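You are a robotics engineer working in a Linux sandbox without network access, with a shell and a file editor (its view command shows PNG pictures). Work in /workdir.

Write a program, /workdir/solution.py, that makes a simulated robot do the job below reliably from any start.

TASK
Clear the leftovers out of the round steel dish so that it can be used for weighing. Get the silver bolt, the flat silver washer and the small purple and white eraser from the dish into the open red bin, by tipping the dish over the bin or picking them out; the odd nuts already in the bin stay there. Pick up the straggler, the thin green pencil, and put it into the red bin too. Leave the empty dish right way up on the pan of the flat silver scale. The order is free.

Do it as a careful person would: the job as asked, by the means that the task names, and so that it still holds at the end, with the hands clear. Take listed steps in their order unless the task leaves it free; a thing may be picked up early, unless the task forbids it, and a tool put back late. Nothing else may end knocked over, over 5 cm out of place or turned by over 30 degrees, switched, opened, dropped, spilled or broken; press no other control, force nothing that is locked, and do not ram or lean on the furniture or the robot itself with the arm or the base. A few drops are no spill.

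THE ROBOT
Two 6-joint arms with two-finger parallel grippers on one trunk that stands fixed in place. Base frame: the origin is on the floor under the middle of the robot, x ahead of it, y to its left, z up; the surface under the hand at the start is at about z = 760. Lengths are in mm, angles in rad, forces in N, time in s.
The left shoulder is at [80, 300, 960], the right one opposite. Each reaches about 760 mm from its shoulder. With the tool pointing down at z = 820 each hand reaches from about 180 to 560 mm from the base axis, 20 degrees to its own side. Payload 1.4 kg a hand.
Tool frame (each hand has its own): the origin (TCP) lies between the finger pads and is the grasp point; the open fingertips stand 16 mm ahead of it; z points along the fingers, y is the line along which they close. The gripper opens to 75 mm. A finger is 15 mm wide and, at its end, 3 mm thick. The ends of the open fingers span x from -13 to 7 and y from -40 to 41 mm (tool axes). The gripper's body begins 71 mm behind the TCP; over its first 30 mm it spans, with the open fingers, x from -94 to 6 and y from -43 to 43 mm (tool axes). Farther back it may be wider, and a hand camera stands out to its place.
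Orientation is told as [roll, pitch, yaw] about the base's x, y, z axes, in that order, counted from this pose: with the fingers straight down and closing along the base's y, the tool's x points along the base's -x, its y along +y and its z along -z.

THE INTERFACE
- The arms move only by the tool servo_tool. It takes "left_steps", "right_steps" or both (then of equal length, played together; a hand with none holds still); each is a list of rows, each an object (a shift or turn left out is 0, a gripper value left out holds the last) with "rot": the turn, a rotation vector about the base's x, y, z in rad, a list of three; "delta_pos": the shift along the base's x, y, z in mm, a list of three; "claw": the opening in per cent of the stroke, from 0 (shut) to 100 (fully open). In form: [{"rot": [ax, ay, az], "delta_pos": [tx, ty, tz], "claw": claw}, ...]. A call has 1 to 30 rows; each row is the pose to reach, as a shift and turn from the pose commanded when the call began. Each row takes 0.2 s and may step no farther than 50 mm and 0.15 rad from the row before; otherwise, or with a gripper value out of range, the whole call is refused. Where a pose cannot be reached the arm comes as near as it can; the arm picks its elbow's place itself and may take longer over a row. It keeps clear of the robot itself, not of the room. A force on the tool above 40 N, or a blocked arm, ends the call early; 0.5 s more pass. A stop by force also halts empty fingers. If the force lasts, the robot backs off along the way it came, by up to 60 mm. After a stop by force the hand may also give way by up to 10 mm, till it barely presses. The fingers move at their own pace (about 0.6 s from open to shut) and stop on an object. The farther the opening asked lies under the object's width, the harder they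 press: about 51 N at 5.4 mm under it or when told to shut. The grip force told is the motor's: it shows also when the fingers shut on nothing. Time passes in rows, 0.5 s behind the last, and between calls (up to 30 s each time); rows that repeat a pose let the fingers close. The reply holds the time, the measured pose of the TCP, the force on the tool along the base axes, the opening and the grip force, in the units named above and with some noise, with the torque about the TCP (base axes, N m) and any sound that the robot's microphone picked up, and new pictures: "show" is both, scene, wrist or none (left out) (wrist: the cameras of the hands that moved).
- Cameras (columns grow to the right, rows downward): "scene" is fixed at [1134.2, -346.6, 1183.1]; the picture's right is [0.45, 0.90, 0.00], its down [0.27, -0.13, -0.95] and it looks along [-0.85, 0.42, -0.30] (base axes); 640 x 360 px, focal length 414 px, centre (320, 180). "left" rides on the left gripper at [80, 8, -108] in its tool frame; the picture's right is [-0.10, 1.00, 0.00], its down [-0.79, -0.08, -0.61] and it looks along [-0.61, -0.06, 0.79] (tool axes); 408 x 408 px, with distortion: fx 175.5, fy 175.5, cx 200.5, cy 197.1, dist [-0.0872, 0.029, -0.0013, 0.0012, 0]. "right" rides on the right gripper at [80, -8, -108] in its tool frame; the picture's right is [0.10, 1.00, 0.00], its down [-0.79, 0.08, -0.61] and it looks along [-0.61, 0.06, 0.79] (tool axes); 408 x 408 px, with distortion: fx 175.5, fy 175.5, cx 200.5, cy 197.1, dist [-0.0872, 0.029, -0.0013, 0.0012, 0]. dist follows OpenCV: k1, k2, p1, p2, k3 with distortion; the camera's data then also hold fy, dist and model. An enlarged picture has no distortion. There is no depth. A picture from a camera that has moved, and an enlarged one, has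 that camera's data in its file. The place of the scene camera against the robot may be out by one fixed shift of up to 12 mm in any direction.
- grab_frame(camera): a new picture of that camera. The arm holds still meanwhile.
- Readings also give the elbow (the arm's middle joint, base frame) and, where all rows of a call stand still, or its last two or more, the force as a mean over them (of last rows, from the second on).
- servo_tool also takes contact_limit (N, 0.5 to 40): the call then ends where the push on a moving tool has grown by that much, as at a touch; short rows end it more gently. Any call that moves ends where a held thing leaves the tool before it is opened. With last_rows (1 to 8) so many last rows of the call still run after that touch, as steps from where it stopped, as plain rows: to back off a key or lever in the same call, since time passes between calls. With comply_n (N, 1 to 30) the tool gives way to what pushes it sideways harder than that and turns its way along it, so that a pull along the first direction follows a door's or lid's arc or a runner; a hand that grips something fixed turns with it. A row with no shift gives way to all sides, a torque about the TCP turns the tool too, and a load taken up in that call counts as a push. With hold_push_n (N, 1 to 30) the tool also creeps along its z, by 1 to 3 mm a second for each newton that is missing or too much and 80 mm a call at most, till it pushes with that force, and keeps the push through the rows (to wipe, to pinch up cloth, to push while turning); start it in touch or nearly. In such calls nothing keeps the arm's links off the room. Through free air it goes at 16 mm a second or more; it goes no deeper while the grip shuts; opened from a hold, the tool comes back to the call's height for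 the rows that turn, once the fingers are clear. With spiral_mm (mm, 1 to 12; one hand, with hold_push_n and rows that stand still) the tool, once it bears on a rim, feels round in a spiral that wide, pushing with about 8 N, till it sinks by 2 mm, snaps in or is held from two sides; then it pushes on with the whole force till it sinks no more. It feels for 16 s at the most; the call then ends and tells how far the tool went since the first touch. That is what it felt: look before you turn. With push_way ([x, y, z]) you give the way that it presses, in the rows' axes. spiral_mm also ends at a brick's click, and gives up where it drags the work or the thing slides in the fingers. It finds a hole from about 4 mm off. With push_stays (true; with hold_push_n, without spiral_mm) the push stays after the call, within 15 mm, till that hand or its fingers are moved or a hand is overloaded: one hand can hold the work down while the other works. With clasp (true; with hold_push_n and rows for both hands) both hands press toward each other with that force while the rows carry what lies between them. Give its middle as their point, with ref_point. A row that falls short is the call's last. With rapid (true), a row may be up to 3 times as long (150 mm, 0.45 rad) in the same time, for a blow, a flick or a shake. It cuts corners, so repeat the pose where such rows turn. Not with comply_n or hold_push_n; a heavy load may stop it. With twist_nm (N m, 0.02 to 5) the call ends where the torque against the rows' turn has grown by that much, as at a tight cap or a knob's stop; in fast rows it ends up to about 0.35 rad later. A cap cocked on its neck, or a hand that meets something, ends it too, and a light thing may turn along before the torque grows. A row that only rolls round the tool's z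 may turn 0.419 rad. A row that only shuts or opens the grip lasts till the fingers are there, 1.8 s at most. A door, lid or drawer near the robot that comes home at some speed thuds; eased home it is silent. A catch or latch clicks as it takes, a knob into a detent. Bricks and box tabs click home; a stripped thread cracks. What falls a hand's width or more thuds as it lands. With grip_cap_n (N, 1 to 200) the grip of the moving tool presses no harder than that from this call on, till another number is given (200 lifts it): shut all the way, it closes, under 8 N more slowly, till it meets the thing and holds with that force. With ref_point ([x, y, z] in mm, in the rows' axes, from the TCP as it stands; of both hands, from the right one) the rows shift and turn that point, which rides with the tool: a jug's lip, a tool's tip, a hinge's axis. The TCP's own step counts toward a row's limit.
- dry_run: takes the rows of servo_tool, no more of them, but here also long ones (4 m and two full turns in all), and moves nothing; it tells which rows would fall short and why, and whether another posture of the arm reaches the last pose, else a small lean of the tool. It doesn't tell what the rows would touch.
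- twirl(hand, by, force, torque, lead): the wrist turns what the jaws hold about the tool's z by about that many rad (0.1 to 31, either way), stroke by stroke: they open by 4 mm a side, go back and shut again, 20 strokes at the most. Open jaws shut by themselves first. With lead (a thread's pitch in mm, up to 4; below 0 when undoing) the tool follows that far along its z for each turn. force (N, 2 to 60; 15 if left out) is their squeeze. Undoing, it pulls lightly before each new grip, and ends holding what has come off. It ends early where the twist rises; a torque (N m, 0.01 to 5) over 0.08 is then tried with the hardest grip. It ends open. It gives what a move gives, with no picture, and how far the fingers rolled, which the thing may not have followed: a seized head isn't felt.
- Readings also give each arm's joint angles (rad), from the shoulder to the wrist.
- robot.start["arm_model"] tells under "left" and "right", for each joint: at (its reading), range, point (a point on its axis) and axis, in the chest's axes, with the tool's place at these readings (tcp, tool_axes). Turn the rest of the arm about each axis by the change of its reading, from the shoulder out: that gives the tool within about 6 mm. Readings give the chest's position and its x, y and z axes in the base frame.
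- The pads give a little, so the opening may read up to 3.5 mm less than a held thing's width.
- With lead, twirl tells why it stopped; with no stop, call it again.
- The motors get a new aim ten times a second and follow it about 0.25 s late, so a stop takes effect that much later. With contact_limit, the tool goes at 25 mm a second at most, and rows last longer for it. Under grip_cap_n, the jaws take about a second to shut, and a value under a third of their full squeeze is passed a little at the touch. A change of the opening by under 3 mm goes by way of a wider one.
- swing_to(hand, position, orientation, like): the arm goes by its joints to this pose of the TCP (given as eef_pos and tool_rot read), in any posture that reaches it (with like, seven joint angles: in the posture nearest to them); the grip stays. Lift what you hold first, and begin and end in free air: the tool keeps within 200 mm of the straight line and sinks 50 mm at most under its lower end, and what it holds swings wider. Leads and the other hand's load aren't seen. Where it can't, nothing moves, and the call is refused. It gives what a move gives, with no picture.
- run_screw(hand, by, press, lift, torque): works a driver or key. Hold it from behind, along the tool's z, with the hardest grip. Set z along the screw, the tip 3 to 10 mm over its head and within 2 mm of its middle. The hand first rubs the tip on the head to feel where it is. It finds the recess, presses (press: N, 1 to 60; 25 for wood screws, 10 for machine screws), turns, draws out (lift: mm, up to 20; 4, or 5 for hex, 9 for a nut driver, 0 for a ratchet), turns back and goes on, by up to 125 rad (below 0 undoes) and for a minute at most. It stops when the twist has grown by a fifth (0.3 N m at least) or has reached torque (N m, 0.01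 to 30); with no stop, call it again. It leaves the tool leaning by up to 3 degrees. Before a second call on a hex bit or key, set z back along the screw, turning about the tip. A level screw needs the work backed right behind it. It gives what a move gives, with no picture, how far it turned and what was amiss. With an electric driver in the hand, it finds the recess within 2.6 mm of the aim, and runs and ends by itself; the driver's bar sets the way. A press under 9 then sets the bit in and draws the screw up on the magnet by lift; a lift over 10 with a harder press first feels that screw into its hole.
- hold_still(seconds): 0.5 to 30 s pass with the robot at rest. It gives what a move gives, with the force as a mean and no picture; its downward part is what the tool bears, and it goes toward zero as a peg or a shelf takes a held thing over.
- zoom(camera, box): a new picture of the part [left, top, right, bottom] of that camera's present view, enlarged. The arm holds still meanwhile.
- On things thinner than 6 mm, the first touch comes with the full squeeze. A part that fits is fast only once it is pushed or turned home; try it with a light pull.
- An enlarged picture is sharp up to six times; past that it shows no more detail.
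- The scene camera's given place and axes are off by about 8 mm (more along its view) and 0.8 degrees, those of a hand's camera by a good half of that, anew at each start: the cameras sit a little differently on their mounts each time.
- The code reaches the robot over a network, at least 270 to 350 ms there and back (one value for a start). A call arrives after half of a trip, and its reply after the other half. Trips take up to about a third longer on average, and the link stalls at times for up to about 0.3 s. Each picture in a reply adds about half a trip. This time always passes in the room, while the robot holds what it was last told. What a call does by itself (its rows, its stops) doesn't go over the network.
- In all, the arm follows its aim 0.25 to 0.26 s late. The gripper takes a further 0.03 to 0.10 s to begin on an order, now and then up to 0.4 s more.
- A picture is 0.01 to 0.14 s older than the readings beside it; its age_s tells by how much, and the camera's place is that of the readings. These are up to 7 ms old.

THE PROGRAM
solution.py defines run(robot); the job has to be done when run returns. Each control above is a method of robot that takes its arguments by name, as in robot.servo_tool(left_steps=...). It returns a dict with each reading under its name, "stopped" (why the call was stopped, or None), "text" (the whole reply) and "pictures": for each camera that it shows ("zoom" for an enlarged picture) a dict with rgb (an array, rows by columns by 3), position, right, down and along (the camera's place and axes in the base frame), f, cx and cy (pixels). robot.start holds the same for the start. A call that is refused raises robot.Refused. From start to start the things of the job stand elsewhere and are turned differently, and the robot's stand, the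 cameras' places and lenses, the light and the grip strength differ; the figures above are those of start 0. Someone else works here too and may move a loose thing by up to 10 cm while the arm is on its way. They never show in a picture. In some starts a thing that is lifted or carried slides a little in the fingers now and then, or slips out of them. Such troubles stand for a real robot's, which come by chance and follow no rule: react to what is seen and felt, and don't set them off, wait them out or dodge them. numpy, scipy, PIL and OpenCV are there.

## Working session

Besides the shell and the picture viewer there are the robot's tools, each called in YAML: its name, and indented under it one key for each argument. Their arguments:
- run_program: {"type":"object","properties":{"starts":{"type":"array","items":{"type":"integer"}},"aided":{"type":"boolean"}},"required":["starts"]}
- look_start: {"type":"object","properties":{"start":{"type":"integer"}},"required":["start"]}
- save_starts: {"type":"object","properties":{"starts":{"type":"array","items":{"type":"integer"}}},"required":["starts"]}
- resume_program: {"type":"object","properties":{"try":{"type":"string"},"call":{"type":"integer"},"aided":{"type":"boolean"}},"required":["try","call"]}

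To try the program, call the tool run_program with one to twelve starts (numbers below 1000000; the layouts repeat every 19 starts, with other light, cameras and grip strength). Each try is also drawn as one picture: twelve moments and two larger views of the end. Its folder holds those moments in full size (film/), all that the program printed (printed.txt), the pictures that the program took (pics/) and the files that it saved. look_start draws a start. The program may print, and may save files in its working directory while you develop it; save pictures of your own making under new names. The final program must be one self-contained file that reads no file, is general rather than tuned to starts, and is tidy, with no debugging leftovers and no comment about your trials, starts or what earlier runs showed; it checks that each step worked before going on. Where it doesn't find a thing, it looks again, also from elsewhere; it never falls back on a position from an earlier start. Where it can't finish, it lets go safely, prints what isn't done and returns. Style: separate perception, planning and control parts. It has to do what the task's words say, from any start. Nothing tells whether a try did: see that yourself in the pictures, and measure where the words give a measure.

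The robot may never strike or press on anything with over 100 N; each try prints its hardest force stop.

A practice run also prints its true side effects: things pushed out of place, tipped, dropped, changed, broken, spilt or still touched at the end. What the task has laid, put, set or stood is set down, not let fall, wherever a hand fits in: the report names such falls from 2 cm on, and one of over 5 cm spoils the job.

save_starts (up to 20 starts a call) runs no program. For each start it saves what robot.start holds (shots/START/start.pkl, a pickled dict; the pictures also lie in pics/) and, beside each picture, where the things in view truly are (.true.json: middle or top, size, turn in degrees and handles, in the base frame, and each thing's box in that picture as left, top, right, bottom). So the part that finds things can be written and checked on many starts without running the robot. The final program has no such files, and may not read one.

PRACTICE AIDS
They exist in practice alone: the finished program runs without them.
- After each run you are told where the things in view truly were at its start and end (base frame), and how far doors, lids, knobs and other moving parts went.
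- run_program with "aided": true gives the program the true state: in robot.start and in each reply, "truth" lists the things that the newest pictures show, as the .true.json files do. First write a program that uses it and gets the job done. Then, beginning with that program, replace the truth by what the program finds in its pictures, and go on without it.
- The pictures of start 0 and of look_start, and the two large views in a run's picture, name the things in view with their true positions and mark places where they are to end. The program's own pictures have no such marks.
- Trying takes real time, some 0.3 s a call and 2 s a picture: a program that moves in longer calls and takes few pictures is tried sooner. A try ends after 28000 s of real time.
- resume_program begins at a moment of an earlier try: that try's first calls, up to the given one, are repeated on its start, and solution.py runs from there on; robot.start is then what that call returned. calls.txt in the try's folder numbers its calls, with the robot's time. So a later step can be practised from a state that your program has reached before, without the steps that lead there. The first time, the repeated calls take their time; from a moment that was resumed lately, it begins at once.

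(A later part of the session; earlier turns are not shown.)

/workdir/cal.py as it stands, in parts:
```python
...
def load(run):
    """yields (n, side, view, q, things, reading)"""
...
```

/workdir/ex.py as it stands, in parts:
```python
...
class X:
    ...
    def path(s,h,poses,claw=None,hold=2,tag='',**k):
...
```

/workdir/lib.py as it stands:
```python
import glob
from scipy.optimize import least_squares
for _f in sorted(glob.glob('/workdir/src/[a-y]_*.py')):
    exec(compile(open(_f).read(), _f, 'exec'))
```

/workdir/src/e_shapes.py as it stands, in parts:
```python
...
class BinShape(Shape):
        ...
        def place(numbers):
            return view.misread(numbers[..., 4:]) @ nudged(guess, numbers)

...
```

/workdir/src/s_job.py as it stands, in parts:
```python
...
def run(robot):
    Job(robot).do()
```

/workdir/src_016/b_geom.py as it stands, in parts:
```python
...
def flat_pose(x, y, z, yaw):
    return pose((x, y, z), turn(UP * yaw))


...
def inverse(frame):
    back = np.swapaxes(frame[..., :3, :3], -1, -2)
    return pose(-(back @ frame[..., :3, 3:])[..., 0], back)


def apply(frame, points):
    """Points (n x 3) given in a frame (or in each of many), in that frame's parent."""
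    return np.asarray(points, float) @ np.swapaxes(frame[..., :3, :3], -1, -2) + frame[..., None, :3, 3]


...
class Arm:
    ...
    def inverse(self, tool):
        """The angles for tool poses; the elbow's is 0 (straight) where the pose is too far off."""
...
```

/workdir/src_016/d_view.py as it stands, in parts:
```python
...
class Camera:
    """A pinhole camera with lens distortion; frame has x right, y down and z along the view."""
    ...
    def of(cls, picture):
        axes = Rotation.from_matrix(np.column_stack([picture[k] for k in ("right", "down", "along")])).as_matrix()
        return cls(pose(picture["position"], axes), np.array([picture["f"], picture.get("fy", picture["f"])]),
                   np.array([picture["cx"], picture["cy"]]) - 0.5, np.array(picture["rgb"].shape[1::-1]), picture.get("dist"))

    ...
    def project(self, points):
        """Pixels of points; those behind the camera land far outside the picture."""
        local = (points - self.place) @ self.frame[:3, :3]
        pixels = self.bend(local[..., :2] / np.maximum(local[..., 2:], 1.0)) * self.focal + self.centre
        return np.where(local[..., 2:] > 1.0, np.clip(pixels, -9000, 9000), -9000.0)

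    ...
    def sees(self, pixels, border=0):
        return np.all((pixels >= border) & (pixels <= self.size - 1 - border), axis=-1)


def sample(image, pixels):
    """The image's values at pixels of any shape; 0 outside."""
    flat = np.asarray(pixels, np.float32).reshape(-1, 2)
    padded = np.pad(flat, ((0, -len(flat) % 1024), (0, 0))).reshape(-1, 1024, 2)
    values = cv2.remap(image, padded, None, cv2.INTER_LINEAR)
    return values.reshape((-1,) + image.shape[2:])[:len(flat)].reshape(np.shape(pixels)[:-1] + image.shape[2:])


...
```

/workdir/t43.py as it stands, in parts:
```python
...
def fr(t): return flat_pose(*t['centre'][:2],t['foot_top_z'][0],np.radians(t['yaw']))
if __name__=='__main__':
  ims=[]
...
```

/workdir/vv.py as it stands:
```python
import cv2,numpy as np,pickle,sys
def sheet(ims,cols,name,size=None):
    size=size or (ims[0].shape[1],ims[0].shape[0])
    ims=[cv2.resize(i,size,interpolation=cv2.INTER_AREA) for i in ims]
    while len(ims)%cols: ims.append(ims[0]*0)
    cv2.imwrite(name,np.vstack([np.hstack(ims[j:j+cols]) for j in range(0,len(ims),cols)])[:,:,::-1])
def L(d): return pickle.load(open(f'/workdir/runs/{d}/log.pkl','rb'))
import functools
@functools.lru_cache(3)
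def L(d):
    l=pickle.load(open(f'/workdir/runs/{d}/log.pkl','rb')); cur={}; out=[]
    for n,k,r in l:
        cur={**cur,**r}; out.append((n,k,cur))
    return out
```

View /workdir/runs/016_start103/film.png

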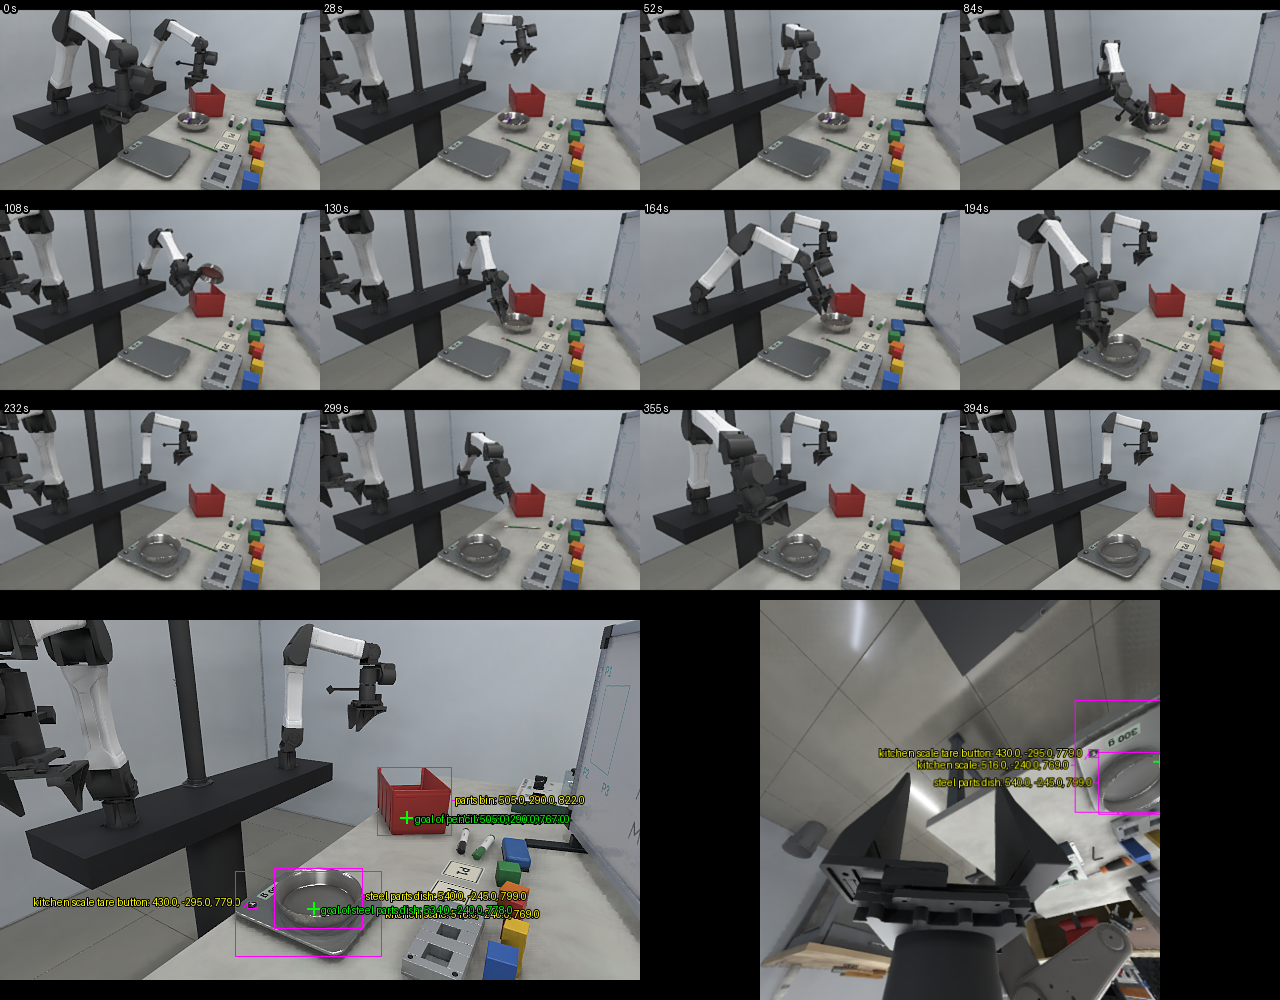

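```bash
cd /workdir && cat > binv.py <<'E'
"""binv.py RUN x y yaw [RUN x y yaw ...]: top views of the bin floor from the saved pictures"""
from lib import *
from vv import *
import json,os
def binviews(run,x,y,yaw,most=7):
    B=flat_pose(x,y,760,np.radians(yaw)); out=[]
    for f in sorted(glob.glob(f'runs/{run}/pics/*_left.png')):
        j=json.load(open(f[:-3]+'json')); rgb=cv2.imread(f)[:,:,::-1].copy(); j['rgb']=rgb
        if 'f' not in j: j['f']=j.get('fx')
        cam=Camera.of(j); e=apply(inverse(B),cam.place[None])[0]
        if abs(e[0])>170 or abs(e[1])>260: continue
        X,Y=np.meshgrid(np.arange(-95,95,1.),np.arange(135,-135,-1.)); P=apply(B,np.stack([X,Y,X*0+8],-1))
        px=cam.project(P)
        if cam.sees(px).mean()<.8 or px[135,95,1]>215: continue
        im=np.clip(sample(rgb,px).astype(float)*1.4,0,255).astype(np.uint8); cv2.putText(im,f'{run[-3:]}:{os.path.basename(f)[:3]}',(2,12),0,.45,(255,255,0)); out.append(im)
    return out
if __name__=='__main__':
    a=sys.argv[1:]; rows=[binviews(a[i],*map(float,a[i+1:i+4])) for i in range(0,len(a),4)]
    n=min(8,max(map(len,rows))); ims=[]
    for r in rows: r=[r[i] for i in np.unique(np.linspace(0,len(r)-1,n).round().astype(int))]; ims+=r+[r[0]*0]*(n-len(r))
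    sheet(ims,n,'v/a.png')
E
cat runs/016_start103/pics/194_left.json | head -c 400; python binv.py 016_start103 505 290 -146 016_start105 601 406 2 016_start102 30 577 -49
```

```text
{"position": [413.5, 154.8, 1114.8], "right": [0.6101, -0.7785, -0.1472], "down": [-0.7905, -0.6108, -0.0459], "along": [-0.0542, 0.1444, -0.988], "f": 175.5, "cx": 200.5, "cy": 197.1, "fy": 175.5, "dist": [-0.0872, 0.029, -0.0013, 0.0012, 0], "model": "radial", "age_s": 0.032}
```

View /workdir/v/a.png

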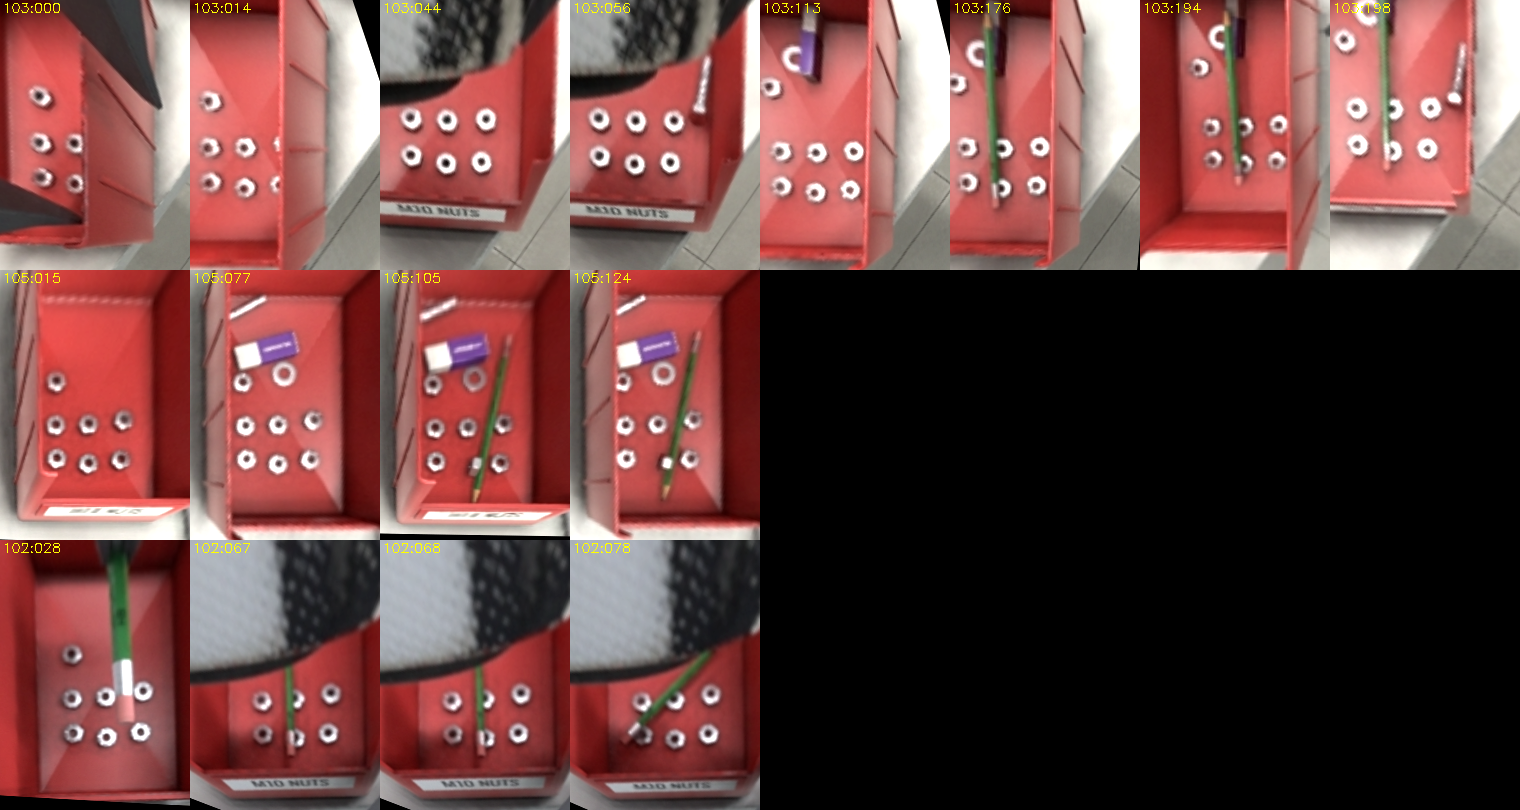

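```bash
cd /workdir && wc -l src/*.py && cat src/p_plan.py
```

```text
    13 src/a_head.py
   172 src/b_geom.py
    67 src/c_things.py
   170 src/d_view.py
   447 src/e_shapes.py
    53 src/f_eyes.py
   331 src/p_plan.py
   156 src/r_control.py
   607 src/s_job.py
  2016 total


# ======================================================================================
# Planning
# ======================================================================================

class Obstacles:
    """The known solids of the room, and how far balls stay from them."""

    FAR = 60.0

    def __init__(self, things, other_arm=None):
        self.boxes = [(np.eye(4), (-45, -385, 850), (135, 385, 925)), (np.eye(4), (-60, -60, 0), (60, 60, 1600))]
        self.dish = things.get("dish")
        self.other_arm = other_arm
        if things.get("bin") is not None:
            x, y, z = BIN_SIZE / (2, 2, 1)
            self.boxes += [(things["bin"], low, high) for low, high in (
                ((-x, -y, 0), (BIN_WALL - x, y, z)), ((x - BIN_WALL, -y, 0), (x, y, z)),
                ((-x, y - BIN_WALL, 0), (x, y, z)), ((-x, y - 14, z - 28), (x, y, z)),
                ((-x, -y, 0), (x, BIN_WALL - y, BIN_FRONT)))]
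        if things.get("scale") is not None:
            x, y, z = SCALE_SIZE / (2, 2, 1)
            self.boxes.append((things["scale"], (-x, -y, 0), (x, y, z)))

    def distance(self, centres, radii):
        """The least gap for each set of balls; centres is sets x balls x 3."""
        out = np.full(centres.shape[:-1], self.FAR)
        radii = np.broadcast_to(radii, out.shape)
        for frame, low, high in self.boxes:
            near = centres[..., 2] - radii < frame[2, 3] + high[2] + self.FAR
            local = (centres[near] - frame[:3, 3]) @ frame[:3, :3]
            beyond = np.maximum(np.subtract(low, local), local - high)
            away = np.linalg.norm(np.maximum(beyond, 0), axis=-1) + np.minimum(beyond.max(axis=-1), 0)
            out[near] = np.minimum(out[near], away - radii[near])
        if self.dish is not None:
            local = (centres - self.dish[:3, 3]) @ self.dish[:3, :3]
            wall = DISH_RADIUS - np.clip(DISH_HEIGHT - local[..., 2], 0, 30) * np.tan(DISH_FLARE)
            beyond = np.stack([np.hypot(local[..., 0], local[..., 1]) - wall, local[..., 2] - DISH_HEIGHT], axis=-1)
            away = np.linalg.norm(np.maximum(beyond, 0), axis=-1) + np.minimum(beyond.max(axis=-1), 0)
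            out = np.minimum(out, away - radii)
        if self.other_arm is not None:
            for *centre, radius in self.other_arm:
                out = np.minimum(out, np.linalg.norm(centres - centre, axis=-1) - radius - radii)
        return out.min(axis=-1)


class Planner:
    """Finds grasps, pours, places and ways for one arm among given obstacles."""

    LEAST_SLACK, CLUTTER, MOST_LEAN = 0.08, 30.0, np.radians(40)
    HOVERS, EASY_LEVERAGE = (105.0, 50.0), 2000.0
    TIP_IN_DISH = np.array([64.0, 0.0, 19.0])
    POUR_TILTS = np.radians([30, 55, 75, 95, 110, 122])
    LIP_HEIGHTS = np.arange(70.0, 231.0, 16.0)

    def __init__(self, arm, things, other_arm=None, tried=()):
        self.arm, self.things, self.other_arm, self.tried = arm, things, other_arm, tried

    def obstacles(self, *without):
        return Obstacles({name: frame for name, frame in self.things.items() if name not in without}, self.other_arm)

    def room(self, tools, obstacles, opening, load=None, floor=None):
        """The slack of the joints and the gap to the obstacles for each tool pose.

        load is balls in the tool frame, one set for all poses or one for each. With floor, the
        fingers and the load have to stay over that height too. The gap is -99 out of reach.
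        """
        shape = tools.shape[:-2]
        tools = tools.reshape(-1, 4, 4)
        q = self.arm.inverse(tools)
        slack, gaps = self.arm.slack(q), np.full(len(tools), -99.0)
        reachable = np.flatnonzero(slack > 0)
        fingers = finger_balls(opening)
        if load is not None and load.ndim > 2:
            load = np.broadcast_to(load, shape + load.shape[-2:]).reshape(len(tools), -1, 4)
        for start in range(0, len(reachable), 1000):
            some = reachable[start:start + 1000]
            groups = [(*self.arm.link_balls(q[some]), TABLE), (apply(tools[some], BODY_BALLS[:, :3]), BODY_BALLS[:, 3], TABLE),
                      (apply(tools[some], fingers[:, :3]), fingers[:, 3], floor)]
            if load is not None:
                held = load[some] if load.ndim > 2 else load
                groups.append((apply(tools[some], held[..., :3]), held[..., 3], floor))
            least = np.full(len(some), np.inf)
            for centres, radii, lowest in groups:
                least = np.minimum(least, obstacles.distance(centres, radii))
                if lowest is not None:
                    least = np.minimum(least, (centres[..., 2] - radii).min(axis=-1) - lowest)
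            gaps[some] = least
        return slack.reshape(shape), gaps.reshape(shape)

    def merit(self, slack, gaps, enough_gap, least_gap):
        """0 for ample room, lower for less, and minus infinity for too little."""
        value = -3.0 * np.maximum(0.3 - slack, 0) - 1.5 * np.maximum(1 - gaps / enough_gap, 0)
        return np.where((slack >= self.LEAST_SLACK) & (gaps >= least_gap), value, -np.inf)

    # ---- ways through free air ----

    def joint_way(self, points):
        """Tool poses along straight lines in joint space through the given angles."""
        q = [points[0][None]]
        for a, b in zip(points[:-1], points[1:]):
            fine = self.arm.forward(np.linspace(a, b, 9))
            travel = np.linalg.norm(np.diff(fine[:, :3, 3], axis=0), axis=1).max() * 8
            spin = np.linalg.norm(turn_vector(fine[1:, :3, :3] @ np.swapaxes(fine[:-1, :3, :3], 1, 2)), axis=1).max() * 8
            q.append(np.linspace(a, b, int(max(travel / 30, spin / 0.11)) + 2)[1:])
        return self.arm.forward(np.vstack(q))

    def way(self, start, goal, opening, load=None, upright=None, margin=25.0):
        """Tool poses from start to goal that keep clear; upright is a tool-frame axis to keep up."""
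        obstacles = self.obstacles()
        first, last = self.arm.inverse(start), self.arm.inverse(goal)
        ends = np.array([start, goal])
        end_slack, end_gaps = self.room(ends, obstacles, opening, load, TABLE + self.CLUTTER)
        random = np.random.default_rng(0)
        best, best_lack = None, np.inf
        for attempt in range(120):
            vias = []
            if attempt:
                lift, spread = 0.06 * (1 + (attempt - 1) % 8), 0.02 * ((attempt - 1) // 8)
                for share in (0.08, 0.92):
                    via = first + share * (last - first) + lift * np.array([0, -0.8, -0.5, 0.9, 0, 0])
                    via += spread * random.normal(size=6)
                    via[2] = max(via[2], 0.45)
                    vias.append(np.clip(via, self.arm.limits[:, 0] + 0.12, self.arm.limits[:, 1] - 0.12))
            tools = self.joint_way([first, *vias, last])
            slack, gaps = self.room(tools, obstacles, opening, load, TABLE + self.CLUTTER)
            from_ends = np.linalg.norm(tools[:, None, :3, 3] - ends[:, :3, 3], axis=-1)
            wanted = np.minimum(margin, (end_gaps - 2 + 0.25 * from_ends).min(axis=1))
            lack = max(0.0, (wanted - gaps).max()) + 500 * max(0.0, min(end_slack.min(), 0.05) - slack.min() - 0.01)
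            if upright is not None:
                lean = np.arccos(np.clip((tools[:, :3, :3] @ upright)[:, 2], -1, 1))
                lack += 100 * max(0.0, lean.max() - max(self.MOST_LEAN, lean[0], lean[-1]) - 0.02)
            if lack < best_lack:
                best, best_lack = tools[1:], lack
            if lack == 0:
                break
        return best if best_lack < margin - 8 else None

    def way_out(self, tool, opening, load=None):
        """Tool poses that lead up and away from wherever the hand is."""
        inward = unit((self.arm.base - tool[:3, 3]) * (1, 1, 0))
        back, aside, tilt = grid((-15, 0, 20, 45), (-25, 0, 25), (0, 0.15, 0.3))
        rise = np.clip(TABLE + 170 - tool[2, 3], 30, 150)
        ends = tool[:3, 3] + back[:, None] * inward + aside[:, None] * np.cross(UP, inward) + UP * rise
        share = np.linspace(0.1, 1, 10)[:, None, None]
        tools = pose(tool[:3, 3] + share * (ends - tool[:3, 3]), turn(share * np.cross(UP, inward) * tilt[:, None]) @ tool[:3, :3])
        slack, gaps = self.room(tools, self.obstacles(), opening, load)
        merit = np.minimum(gaps, 20).mean(axis=0) + 100 * np.minimum(slack.min(axis=0), 0.1) - 5 * tilt - 0.05 * np.hypot(back, aside)
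        return tools[:, np.argmax(merit)]

    def parking(self):
        """A pose with the arm folded and swung out to its own side."""
        side = np.sign(self.arm.base[1])
        return pose(self.arm.base * (1, 1, 0) + (150, side * 200, TABLE + 230), about(UP, side * np.pi / 4) @ TOOL_DOWN)

    def search_places(self):
        """Places on the bench that this hand looks at when a thing is missing."""
        side = np.sign(self.arm.base[1])
        return [pose(self.arm.base * (1, 1, 0) + 430 * heading(side * angle) + UP * TABLE) for angle in np.radians([-35.0, 5, 45, 85])]

    def look(self, points, distance, camera, hiding, near, load=None, upright=None, earlier=()):
        """(merit, tool pose) for the best view of the points, close to a given pose in the joints.

        camera and the balls that hide a part of its picture are in the tool frame. Views like
        those from the earlier camera places are avoided.
        """
        tilt, toward, roll, far = grid(np.radians([0, 14, 28, 42, 56]), np.radians(np.arange(0, 360, 30)),
                                       np.radians(np.arange(0, 360, 20)), (1.0, 1.25))
        slant, centre = turn(np.cross(heading(toward), UP) * tilt[:, None]), points.mean(axis=0)
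        axes = slant @ about(UP, roll) @ TOOL_DOWN @ turn((0, 0.2, 0))
        eyes = centre + slant[:, :, 2] * distance * far[:, None]
        tools = pose(eyes - axes @ camera.place, axes)
        merit = self.merit(*self.room(tools, self.obstacles(), STROKE, load, TABLE + self.CLUTTER), 45, 30)
        if upright is not None:
            merit[(axes @ upright)[:, 2] < np.cos(self.MOST_LEAN)] = -np.inf
        visible = sample(free_mask(camera, hiding), camera.project(apply(inverse(tools), points))).mean(axis=1)
        sight = centre + 30 * UP + unit(eyes - centre)[:, None] * np.arange(60.0, 240, 20)[:, None]
        blocked = np.clip(1 - self.obstacles("dish", "scale").distance(sight, 0.0) / 50, 0, 1) * (centre[2] < TABLE + 50)
        travel = np.abs(self.arm.inverse(tools) - self.arm.inverse(near)) @ (1.0, 0.6, 0.6, 0.5, 0.6, 0.4)
        merit += 4 * (visible - 1) - 0.8 * tilt - 0.8 * (far - 1) - blocked - 0.25 * travel
        for eye in earlier:
            merit -= 2 * np.clip(1 - np.linalg.norm(eyes - eye, axis=1) / 130, 0, 1)
        return merit.max(), tools[np.argmax(merit)]

    # ---- taking and leaving ----

    def rank_grasps(self, tools, grips, bonus, obstacles, opening, enough_gap, least_gap):
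        """(merit, tool pose, grip) for the grasps that can be come at and lifted from, the best first."""
        stages = np.stack([tools, shifted(tools, UP * LIFT), *[hover_over(tools, height) for height in self.HOVERS]])
        slack, gaps = self.room(stages, obstacles, opening)
        merit = bonus + self.merit(slack.min(axis=0), gaps.min(axis=0), enough_gap, least_gap)
        for tried in self.tried:
            alike = np.linalg.norm(tools[:, :3, 3] - tried[:3, 3], axis=1) / 40 + np.abs(tools - tried)[:, :3, :3].max(axis=(1, 2)) / 0.5
            merit -= 0.4 * np.clip(1.2 - alike, 0, 1)
        return [(merit[i], tools[i], grips[i]) for i in np.argsort(-merit) if np.isfinite(merit[i])]

    def grasp(self, name, spot, for_bin=False, contents=()):
        """(merit, tool pose, grip) of the best grasp for taking a thing to the bin, if asked for, and then to spot."""
        best, onward = (-np.inf, None, None), {}
        after = Planner(self.arm, {other: frame for other, frame in self.things.items() if other != name})
        for merit, tool, grip in self.dish_grasps(contents) if name == "dish" else self.lying_grasps(name):
            if merit > best[0] and grip.tobytes() not in onward:
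                onward[grip.tobytes()] = after.onward_merit(name, grip, spot, for_bin)
                best = max(best, (merit + onward[grip.tobytes()], tool, grip), key=lambda plan: plan[0])
        return best

    def onward_merit(self, name, grip, spot, for_bin):
        """How well a grip serves for what comes next. A lying thing may be a little off along its length."""
        if name != "dish" and for_bin:
            return min(self.into_bin(name, shifted(grip, (off, 0, 0)))[0] for off in (-8, 8))
        placing = self.place(name, grip, all_round(spot))[0]
        return self.pour(grip)[0] + max(placing, -2.0) if for_bin else placing

    def place(self, name, grip, frames, near=None):
        """(merit, tool pose) for setting the held thing down at one of the poses, on an edge if need be."""
        swings = np.array([0, -0.15, 0.15, -0.3, 0.3, -0.45, 0.45])[:, None]
        tools, load = frames @ grip @ pose(axes=about((0, 1, 0), swings)), moved_balls(inverse(grip), THING_BALLS[name])
        tools = shifted(tools, UP * (frames[:, 2, 3] - (apply(tools, load[:, :3])[..., 2] - load[:, 3]).min(axis=-1))[..., None])
        slack, gaps = self.room(np.stack([tools, shifted(tools, UP * 45), hover_over(tools, 45)]), self.obstacles(), OPENINGS[name])
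        merit = self.merit(slack.min(axis=0), gaps.min(axis=0), 25, 7) - 8 * np.abs(swings)
        beside = self.obstacles("scale") if name == "dish" else self.obstacles()
        merit -= np.clip(1 - beside.distance(apply(tools, load[:, :3]), load[:, 3]) / 15, 0, None)
        leverage = THING_WEIGHTS[name] * np.linalg.norm(frames[:, :2, 3] - self.arm.base[:2], axis=-1)
        merit -= np.maximum(leverage - self.EASY_LEVERAGE, 0) / 150
        detour = 0 if near is None else 0.003 * np.linalg.norm((tools - near)[..., :2, 3], axis=-1)
        best = np.unravel_index(np.argmax(merit - detour), merit.shape)
        return merit[best], tools[best]

    # ---- the dish ----

    def rim_grip(self, outward, lean):
        """The tool pose in the frame of a dish that is pinched at its rim on that frame's x."""
        y = outward * np.cross(DISH_WALL, (0, 1, 0))
        axes = np.column_stack([np.cross(y, DISH_WALL), y, DISH_WALL]) @ turn((0, -lean, 0))
        return pose(self.TIP_IN_DISH - axes[:, 2] * FINGERTIP, axes)

    def dish_grasps(self, contents):
        """The ranked ways to pinch the rim of the standing dish, with the inner finger clear of its contents."""
        around, outward, lean = grid(np.radians(np.arange(0, 360, 15)), (-1, 1), np.radians([20, 35, 48]))
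        grips = np.array([self.rim_grip(*choice) for choice in zip(outward, lean)])
        tools = pose(self.things["dish"][:3, 3], about(UP, around)) @ grips
        inner = apply(tools, [(-4, 0, FINGERTIP)])[:, 0] - heading(around) * OPENINGS["dish"] / 2
        apart = np.linalg.norm(inner[:, None, :2] - np.reshape(contents, (-1, 3))[:, :2], axis=-1).min(axis=1, initial=99)
        bonus = -0.3 * np.abs(lean - np.radians(20)) - 0.5 * np.clip(1 - apart / 16, 0, 1)
        return self.rank_grasps(tools, grips, bonus, self.obstacles("dish"), OPENINGS["dish"], 25, 7)

    def pour(self, grip):
        """(merit, tool poses) for tipping the held dish with its lowest lip over the bin's middle."""
        options = [self.pour_over_lip(grip, lip_at) for lip_at in np.radians(np.arange(70, 291, 20))]
        return max(options, key=lambda option: option[0])

    def pour_over_lip(self, grip, lip_at):
        """The best pour over one point of the rim; at each tilt the dish may swivel, rise or sink."""
        bin_frame, obstacles = self.things["bin"], self.obstacles()
        toward, height = grid(np.radians(np.arange(0, 360, 12)), self.LIP_HEIGHTS)
        aim = apply(bin_frame, (0, 12, 0) - heading(toward) * (14, 25, 0) + UP * height[:, None])
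        tilted = about(UP, toward + yaw_of(bin_frame)) @ about((0, 1, 0), self.POUR_TILTS)[:, None] @ about(UP, -lip_at)
        tools = pose(aim - tilted @ (DISH_RADIUS * heading(lip_at) + UP * DISH_HEIGHT), tilted) @ grip
        q = self.arm.inverse(tools)
        if not (self.arm.slack(q) >= self.LEAST_SLACK).any(axis=1).all():
            return -np.inf, None
        load = moved_balls(inverse(grip), THING_BALLS["dish"])
        spilling = (self.POUR_TILTS > np.radians(70))[:, None]
        merit = (self.merit(*self.room(tools, obstacles, 3.0, load), 28, 18)
                 + spilling * 0.1 * np.sin(toward) - np.where(spilling, 0.012, 0.002) * (height - self.LIP_HEIGHTS[0]))
        total, choices = merit[0], []
        for stage in range(1, len(merit)):
            step = np.abs(q[stage][:, None] - q[stage - 1][None]).max(axis=-1)
            swivel = np.abs(wrap(toward[:, None] - toward[None]))
            reach = total[None] - 4 * np.maximum(step - 0.45, 0) - 0.6 * swivel ** 2 - 0.003 * np.abs(height[:, None] - height[None])
            reach[step > 0.9] = -np.inf
            choices.append(reach.argmax(axis=1))
            total = reach.max(axis=1) + merit[stage]
        if not np.isfinite(total.max()):
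            return -np.inf, None
        picks = [total.argmax()]
        for choice in choices[::-1]:
            picks.insert(0, choice[picks[0]])
        keys = tools[np.arange(len(picks)), picks]
        path = np.vstack([keys[:1]] + [blend(a, b, 15, 0.07) for a, b in zip(keys[:-1], keys[1:])])
        slack, gaps = self.room(path, obstacles, 3.0, load)
        if slack.min() < 0.05 or gaps.min() < 13:
            return -np.inf, None
        return total.max() / 4 - 0.2 * abs(np.sin(lip_at)), path

    # ---- the pencil and stray parts ----

    def lying_grasps(self, name):
        """The ranked ways to pinch a thing that lies on the bench."""
        along, flip, lean, side = grid((-50, -30, -15, 0, 15, 30, 50) if name == "pencil" else (0,), (0, np.pi),
                                       np.radians([-20, -10, 0, 10, 20, 30, 40]), np.radians([-12, 0, 12]))
        axes = about((0, 1, 0), -lean) @ TOOL_DOWN
        grips = pose(along[:, None] * (1.0, 0, 0) - axes[:, :, 2] * FINGERTIP + UP * 1.0, axes)
        tools = self.things[name] @ pose(axes=about(UP, flip) @ about((1, 0, 0), side)) @ grips
        bonus = -0.004 * np.abs(along) - 0.5 * (np.abs(along) > 30) - 0.3 * np.abs(lean - 0.1) - 2.0 * np.abs(side)
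        return self.rank_grasps(tools, grips, bonus, self.obstacles(), OPENINGS[name], 16, 4)

    def into_bin(self, name, grip):
        """(merit, tool pose low in the bin, tool pose over the bin) for the held thing."""
        x, y, end, skew, dip, roll = grid((-16, 0, 16), (-14, -7, 0, 8), (-np.pi / 2, np.pi / 2), np.radians([-12, 0, 12]),
                                          np.radians([-20, -12, -6, 0, 6, 12, 20]), np.radians([-24, -12, 0, 12, 24]))
        axes = about(UP, end + skew) @ about((0, 1, 0), dip) @ about((1, 0, 0), roll)
        height = 6 + np.abs(np.sin(dip)) * THING_BALLS[name][:, 0].max()
        tools = self.things["bin"] @ pose(np.column_stack([x, y, height]), axes) @ grip
        load, obstacles = moved_balls(inverse(grip), THING_BALLS[name]), self.obstacles()
        slack, gaps = self.room(tools, obstacles, OPENINGS_IN_BIN[name], load)
        merit = self.merit(slack, gaps, 20, 5) - 2.0 * np.abs(dip) - 6.0 * dip ** 2 - 0.3 * np.abs(roll)
        best = (-np.inf, None, None)
        for i in np.argsort(-merit)[:12]:
            if merit[i] <= best[0]:
                break
            inward = unit((self.arm.base - tools[i, :3, 3]) * (1, 1, 0))
            for tilt in (0.0, 0.12, 0.24, 0.36):
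                over = shifted(tools[i], UP * (BIN_SIZE[2] + 22))
                over[:3, :3] = turn(np.cross(UP, inward) * tilt) @ over[:3, :3]
                slack, gaps = self.room(blend(over, tools[i], 15), obstacles, OPENINGS_IN_BIN[name], load)
                value = merit[i] + 0.5 * self.merit(slack.min(), gaps.min(), 20, 4) - 0.2 * tilt
                if value > best[0]:
                    best = (value, tools[i], over)
        return best


def hover_over(tool, distance):
    """The tool pose drawn back by that far, halfway between straight up and along the fingers."""
    return shifted(tool, distance * unit(UP - tool[..., :3, 2]))


def all_round(spot):
    """Level poses at a spot, turned every way."""
    return pose(spot, about(UP, np.radians(np.arange(0, 360, 7.5))))
```

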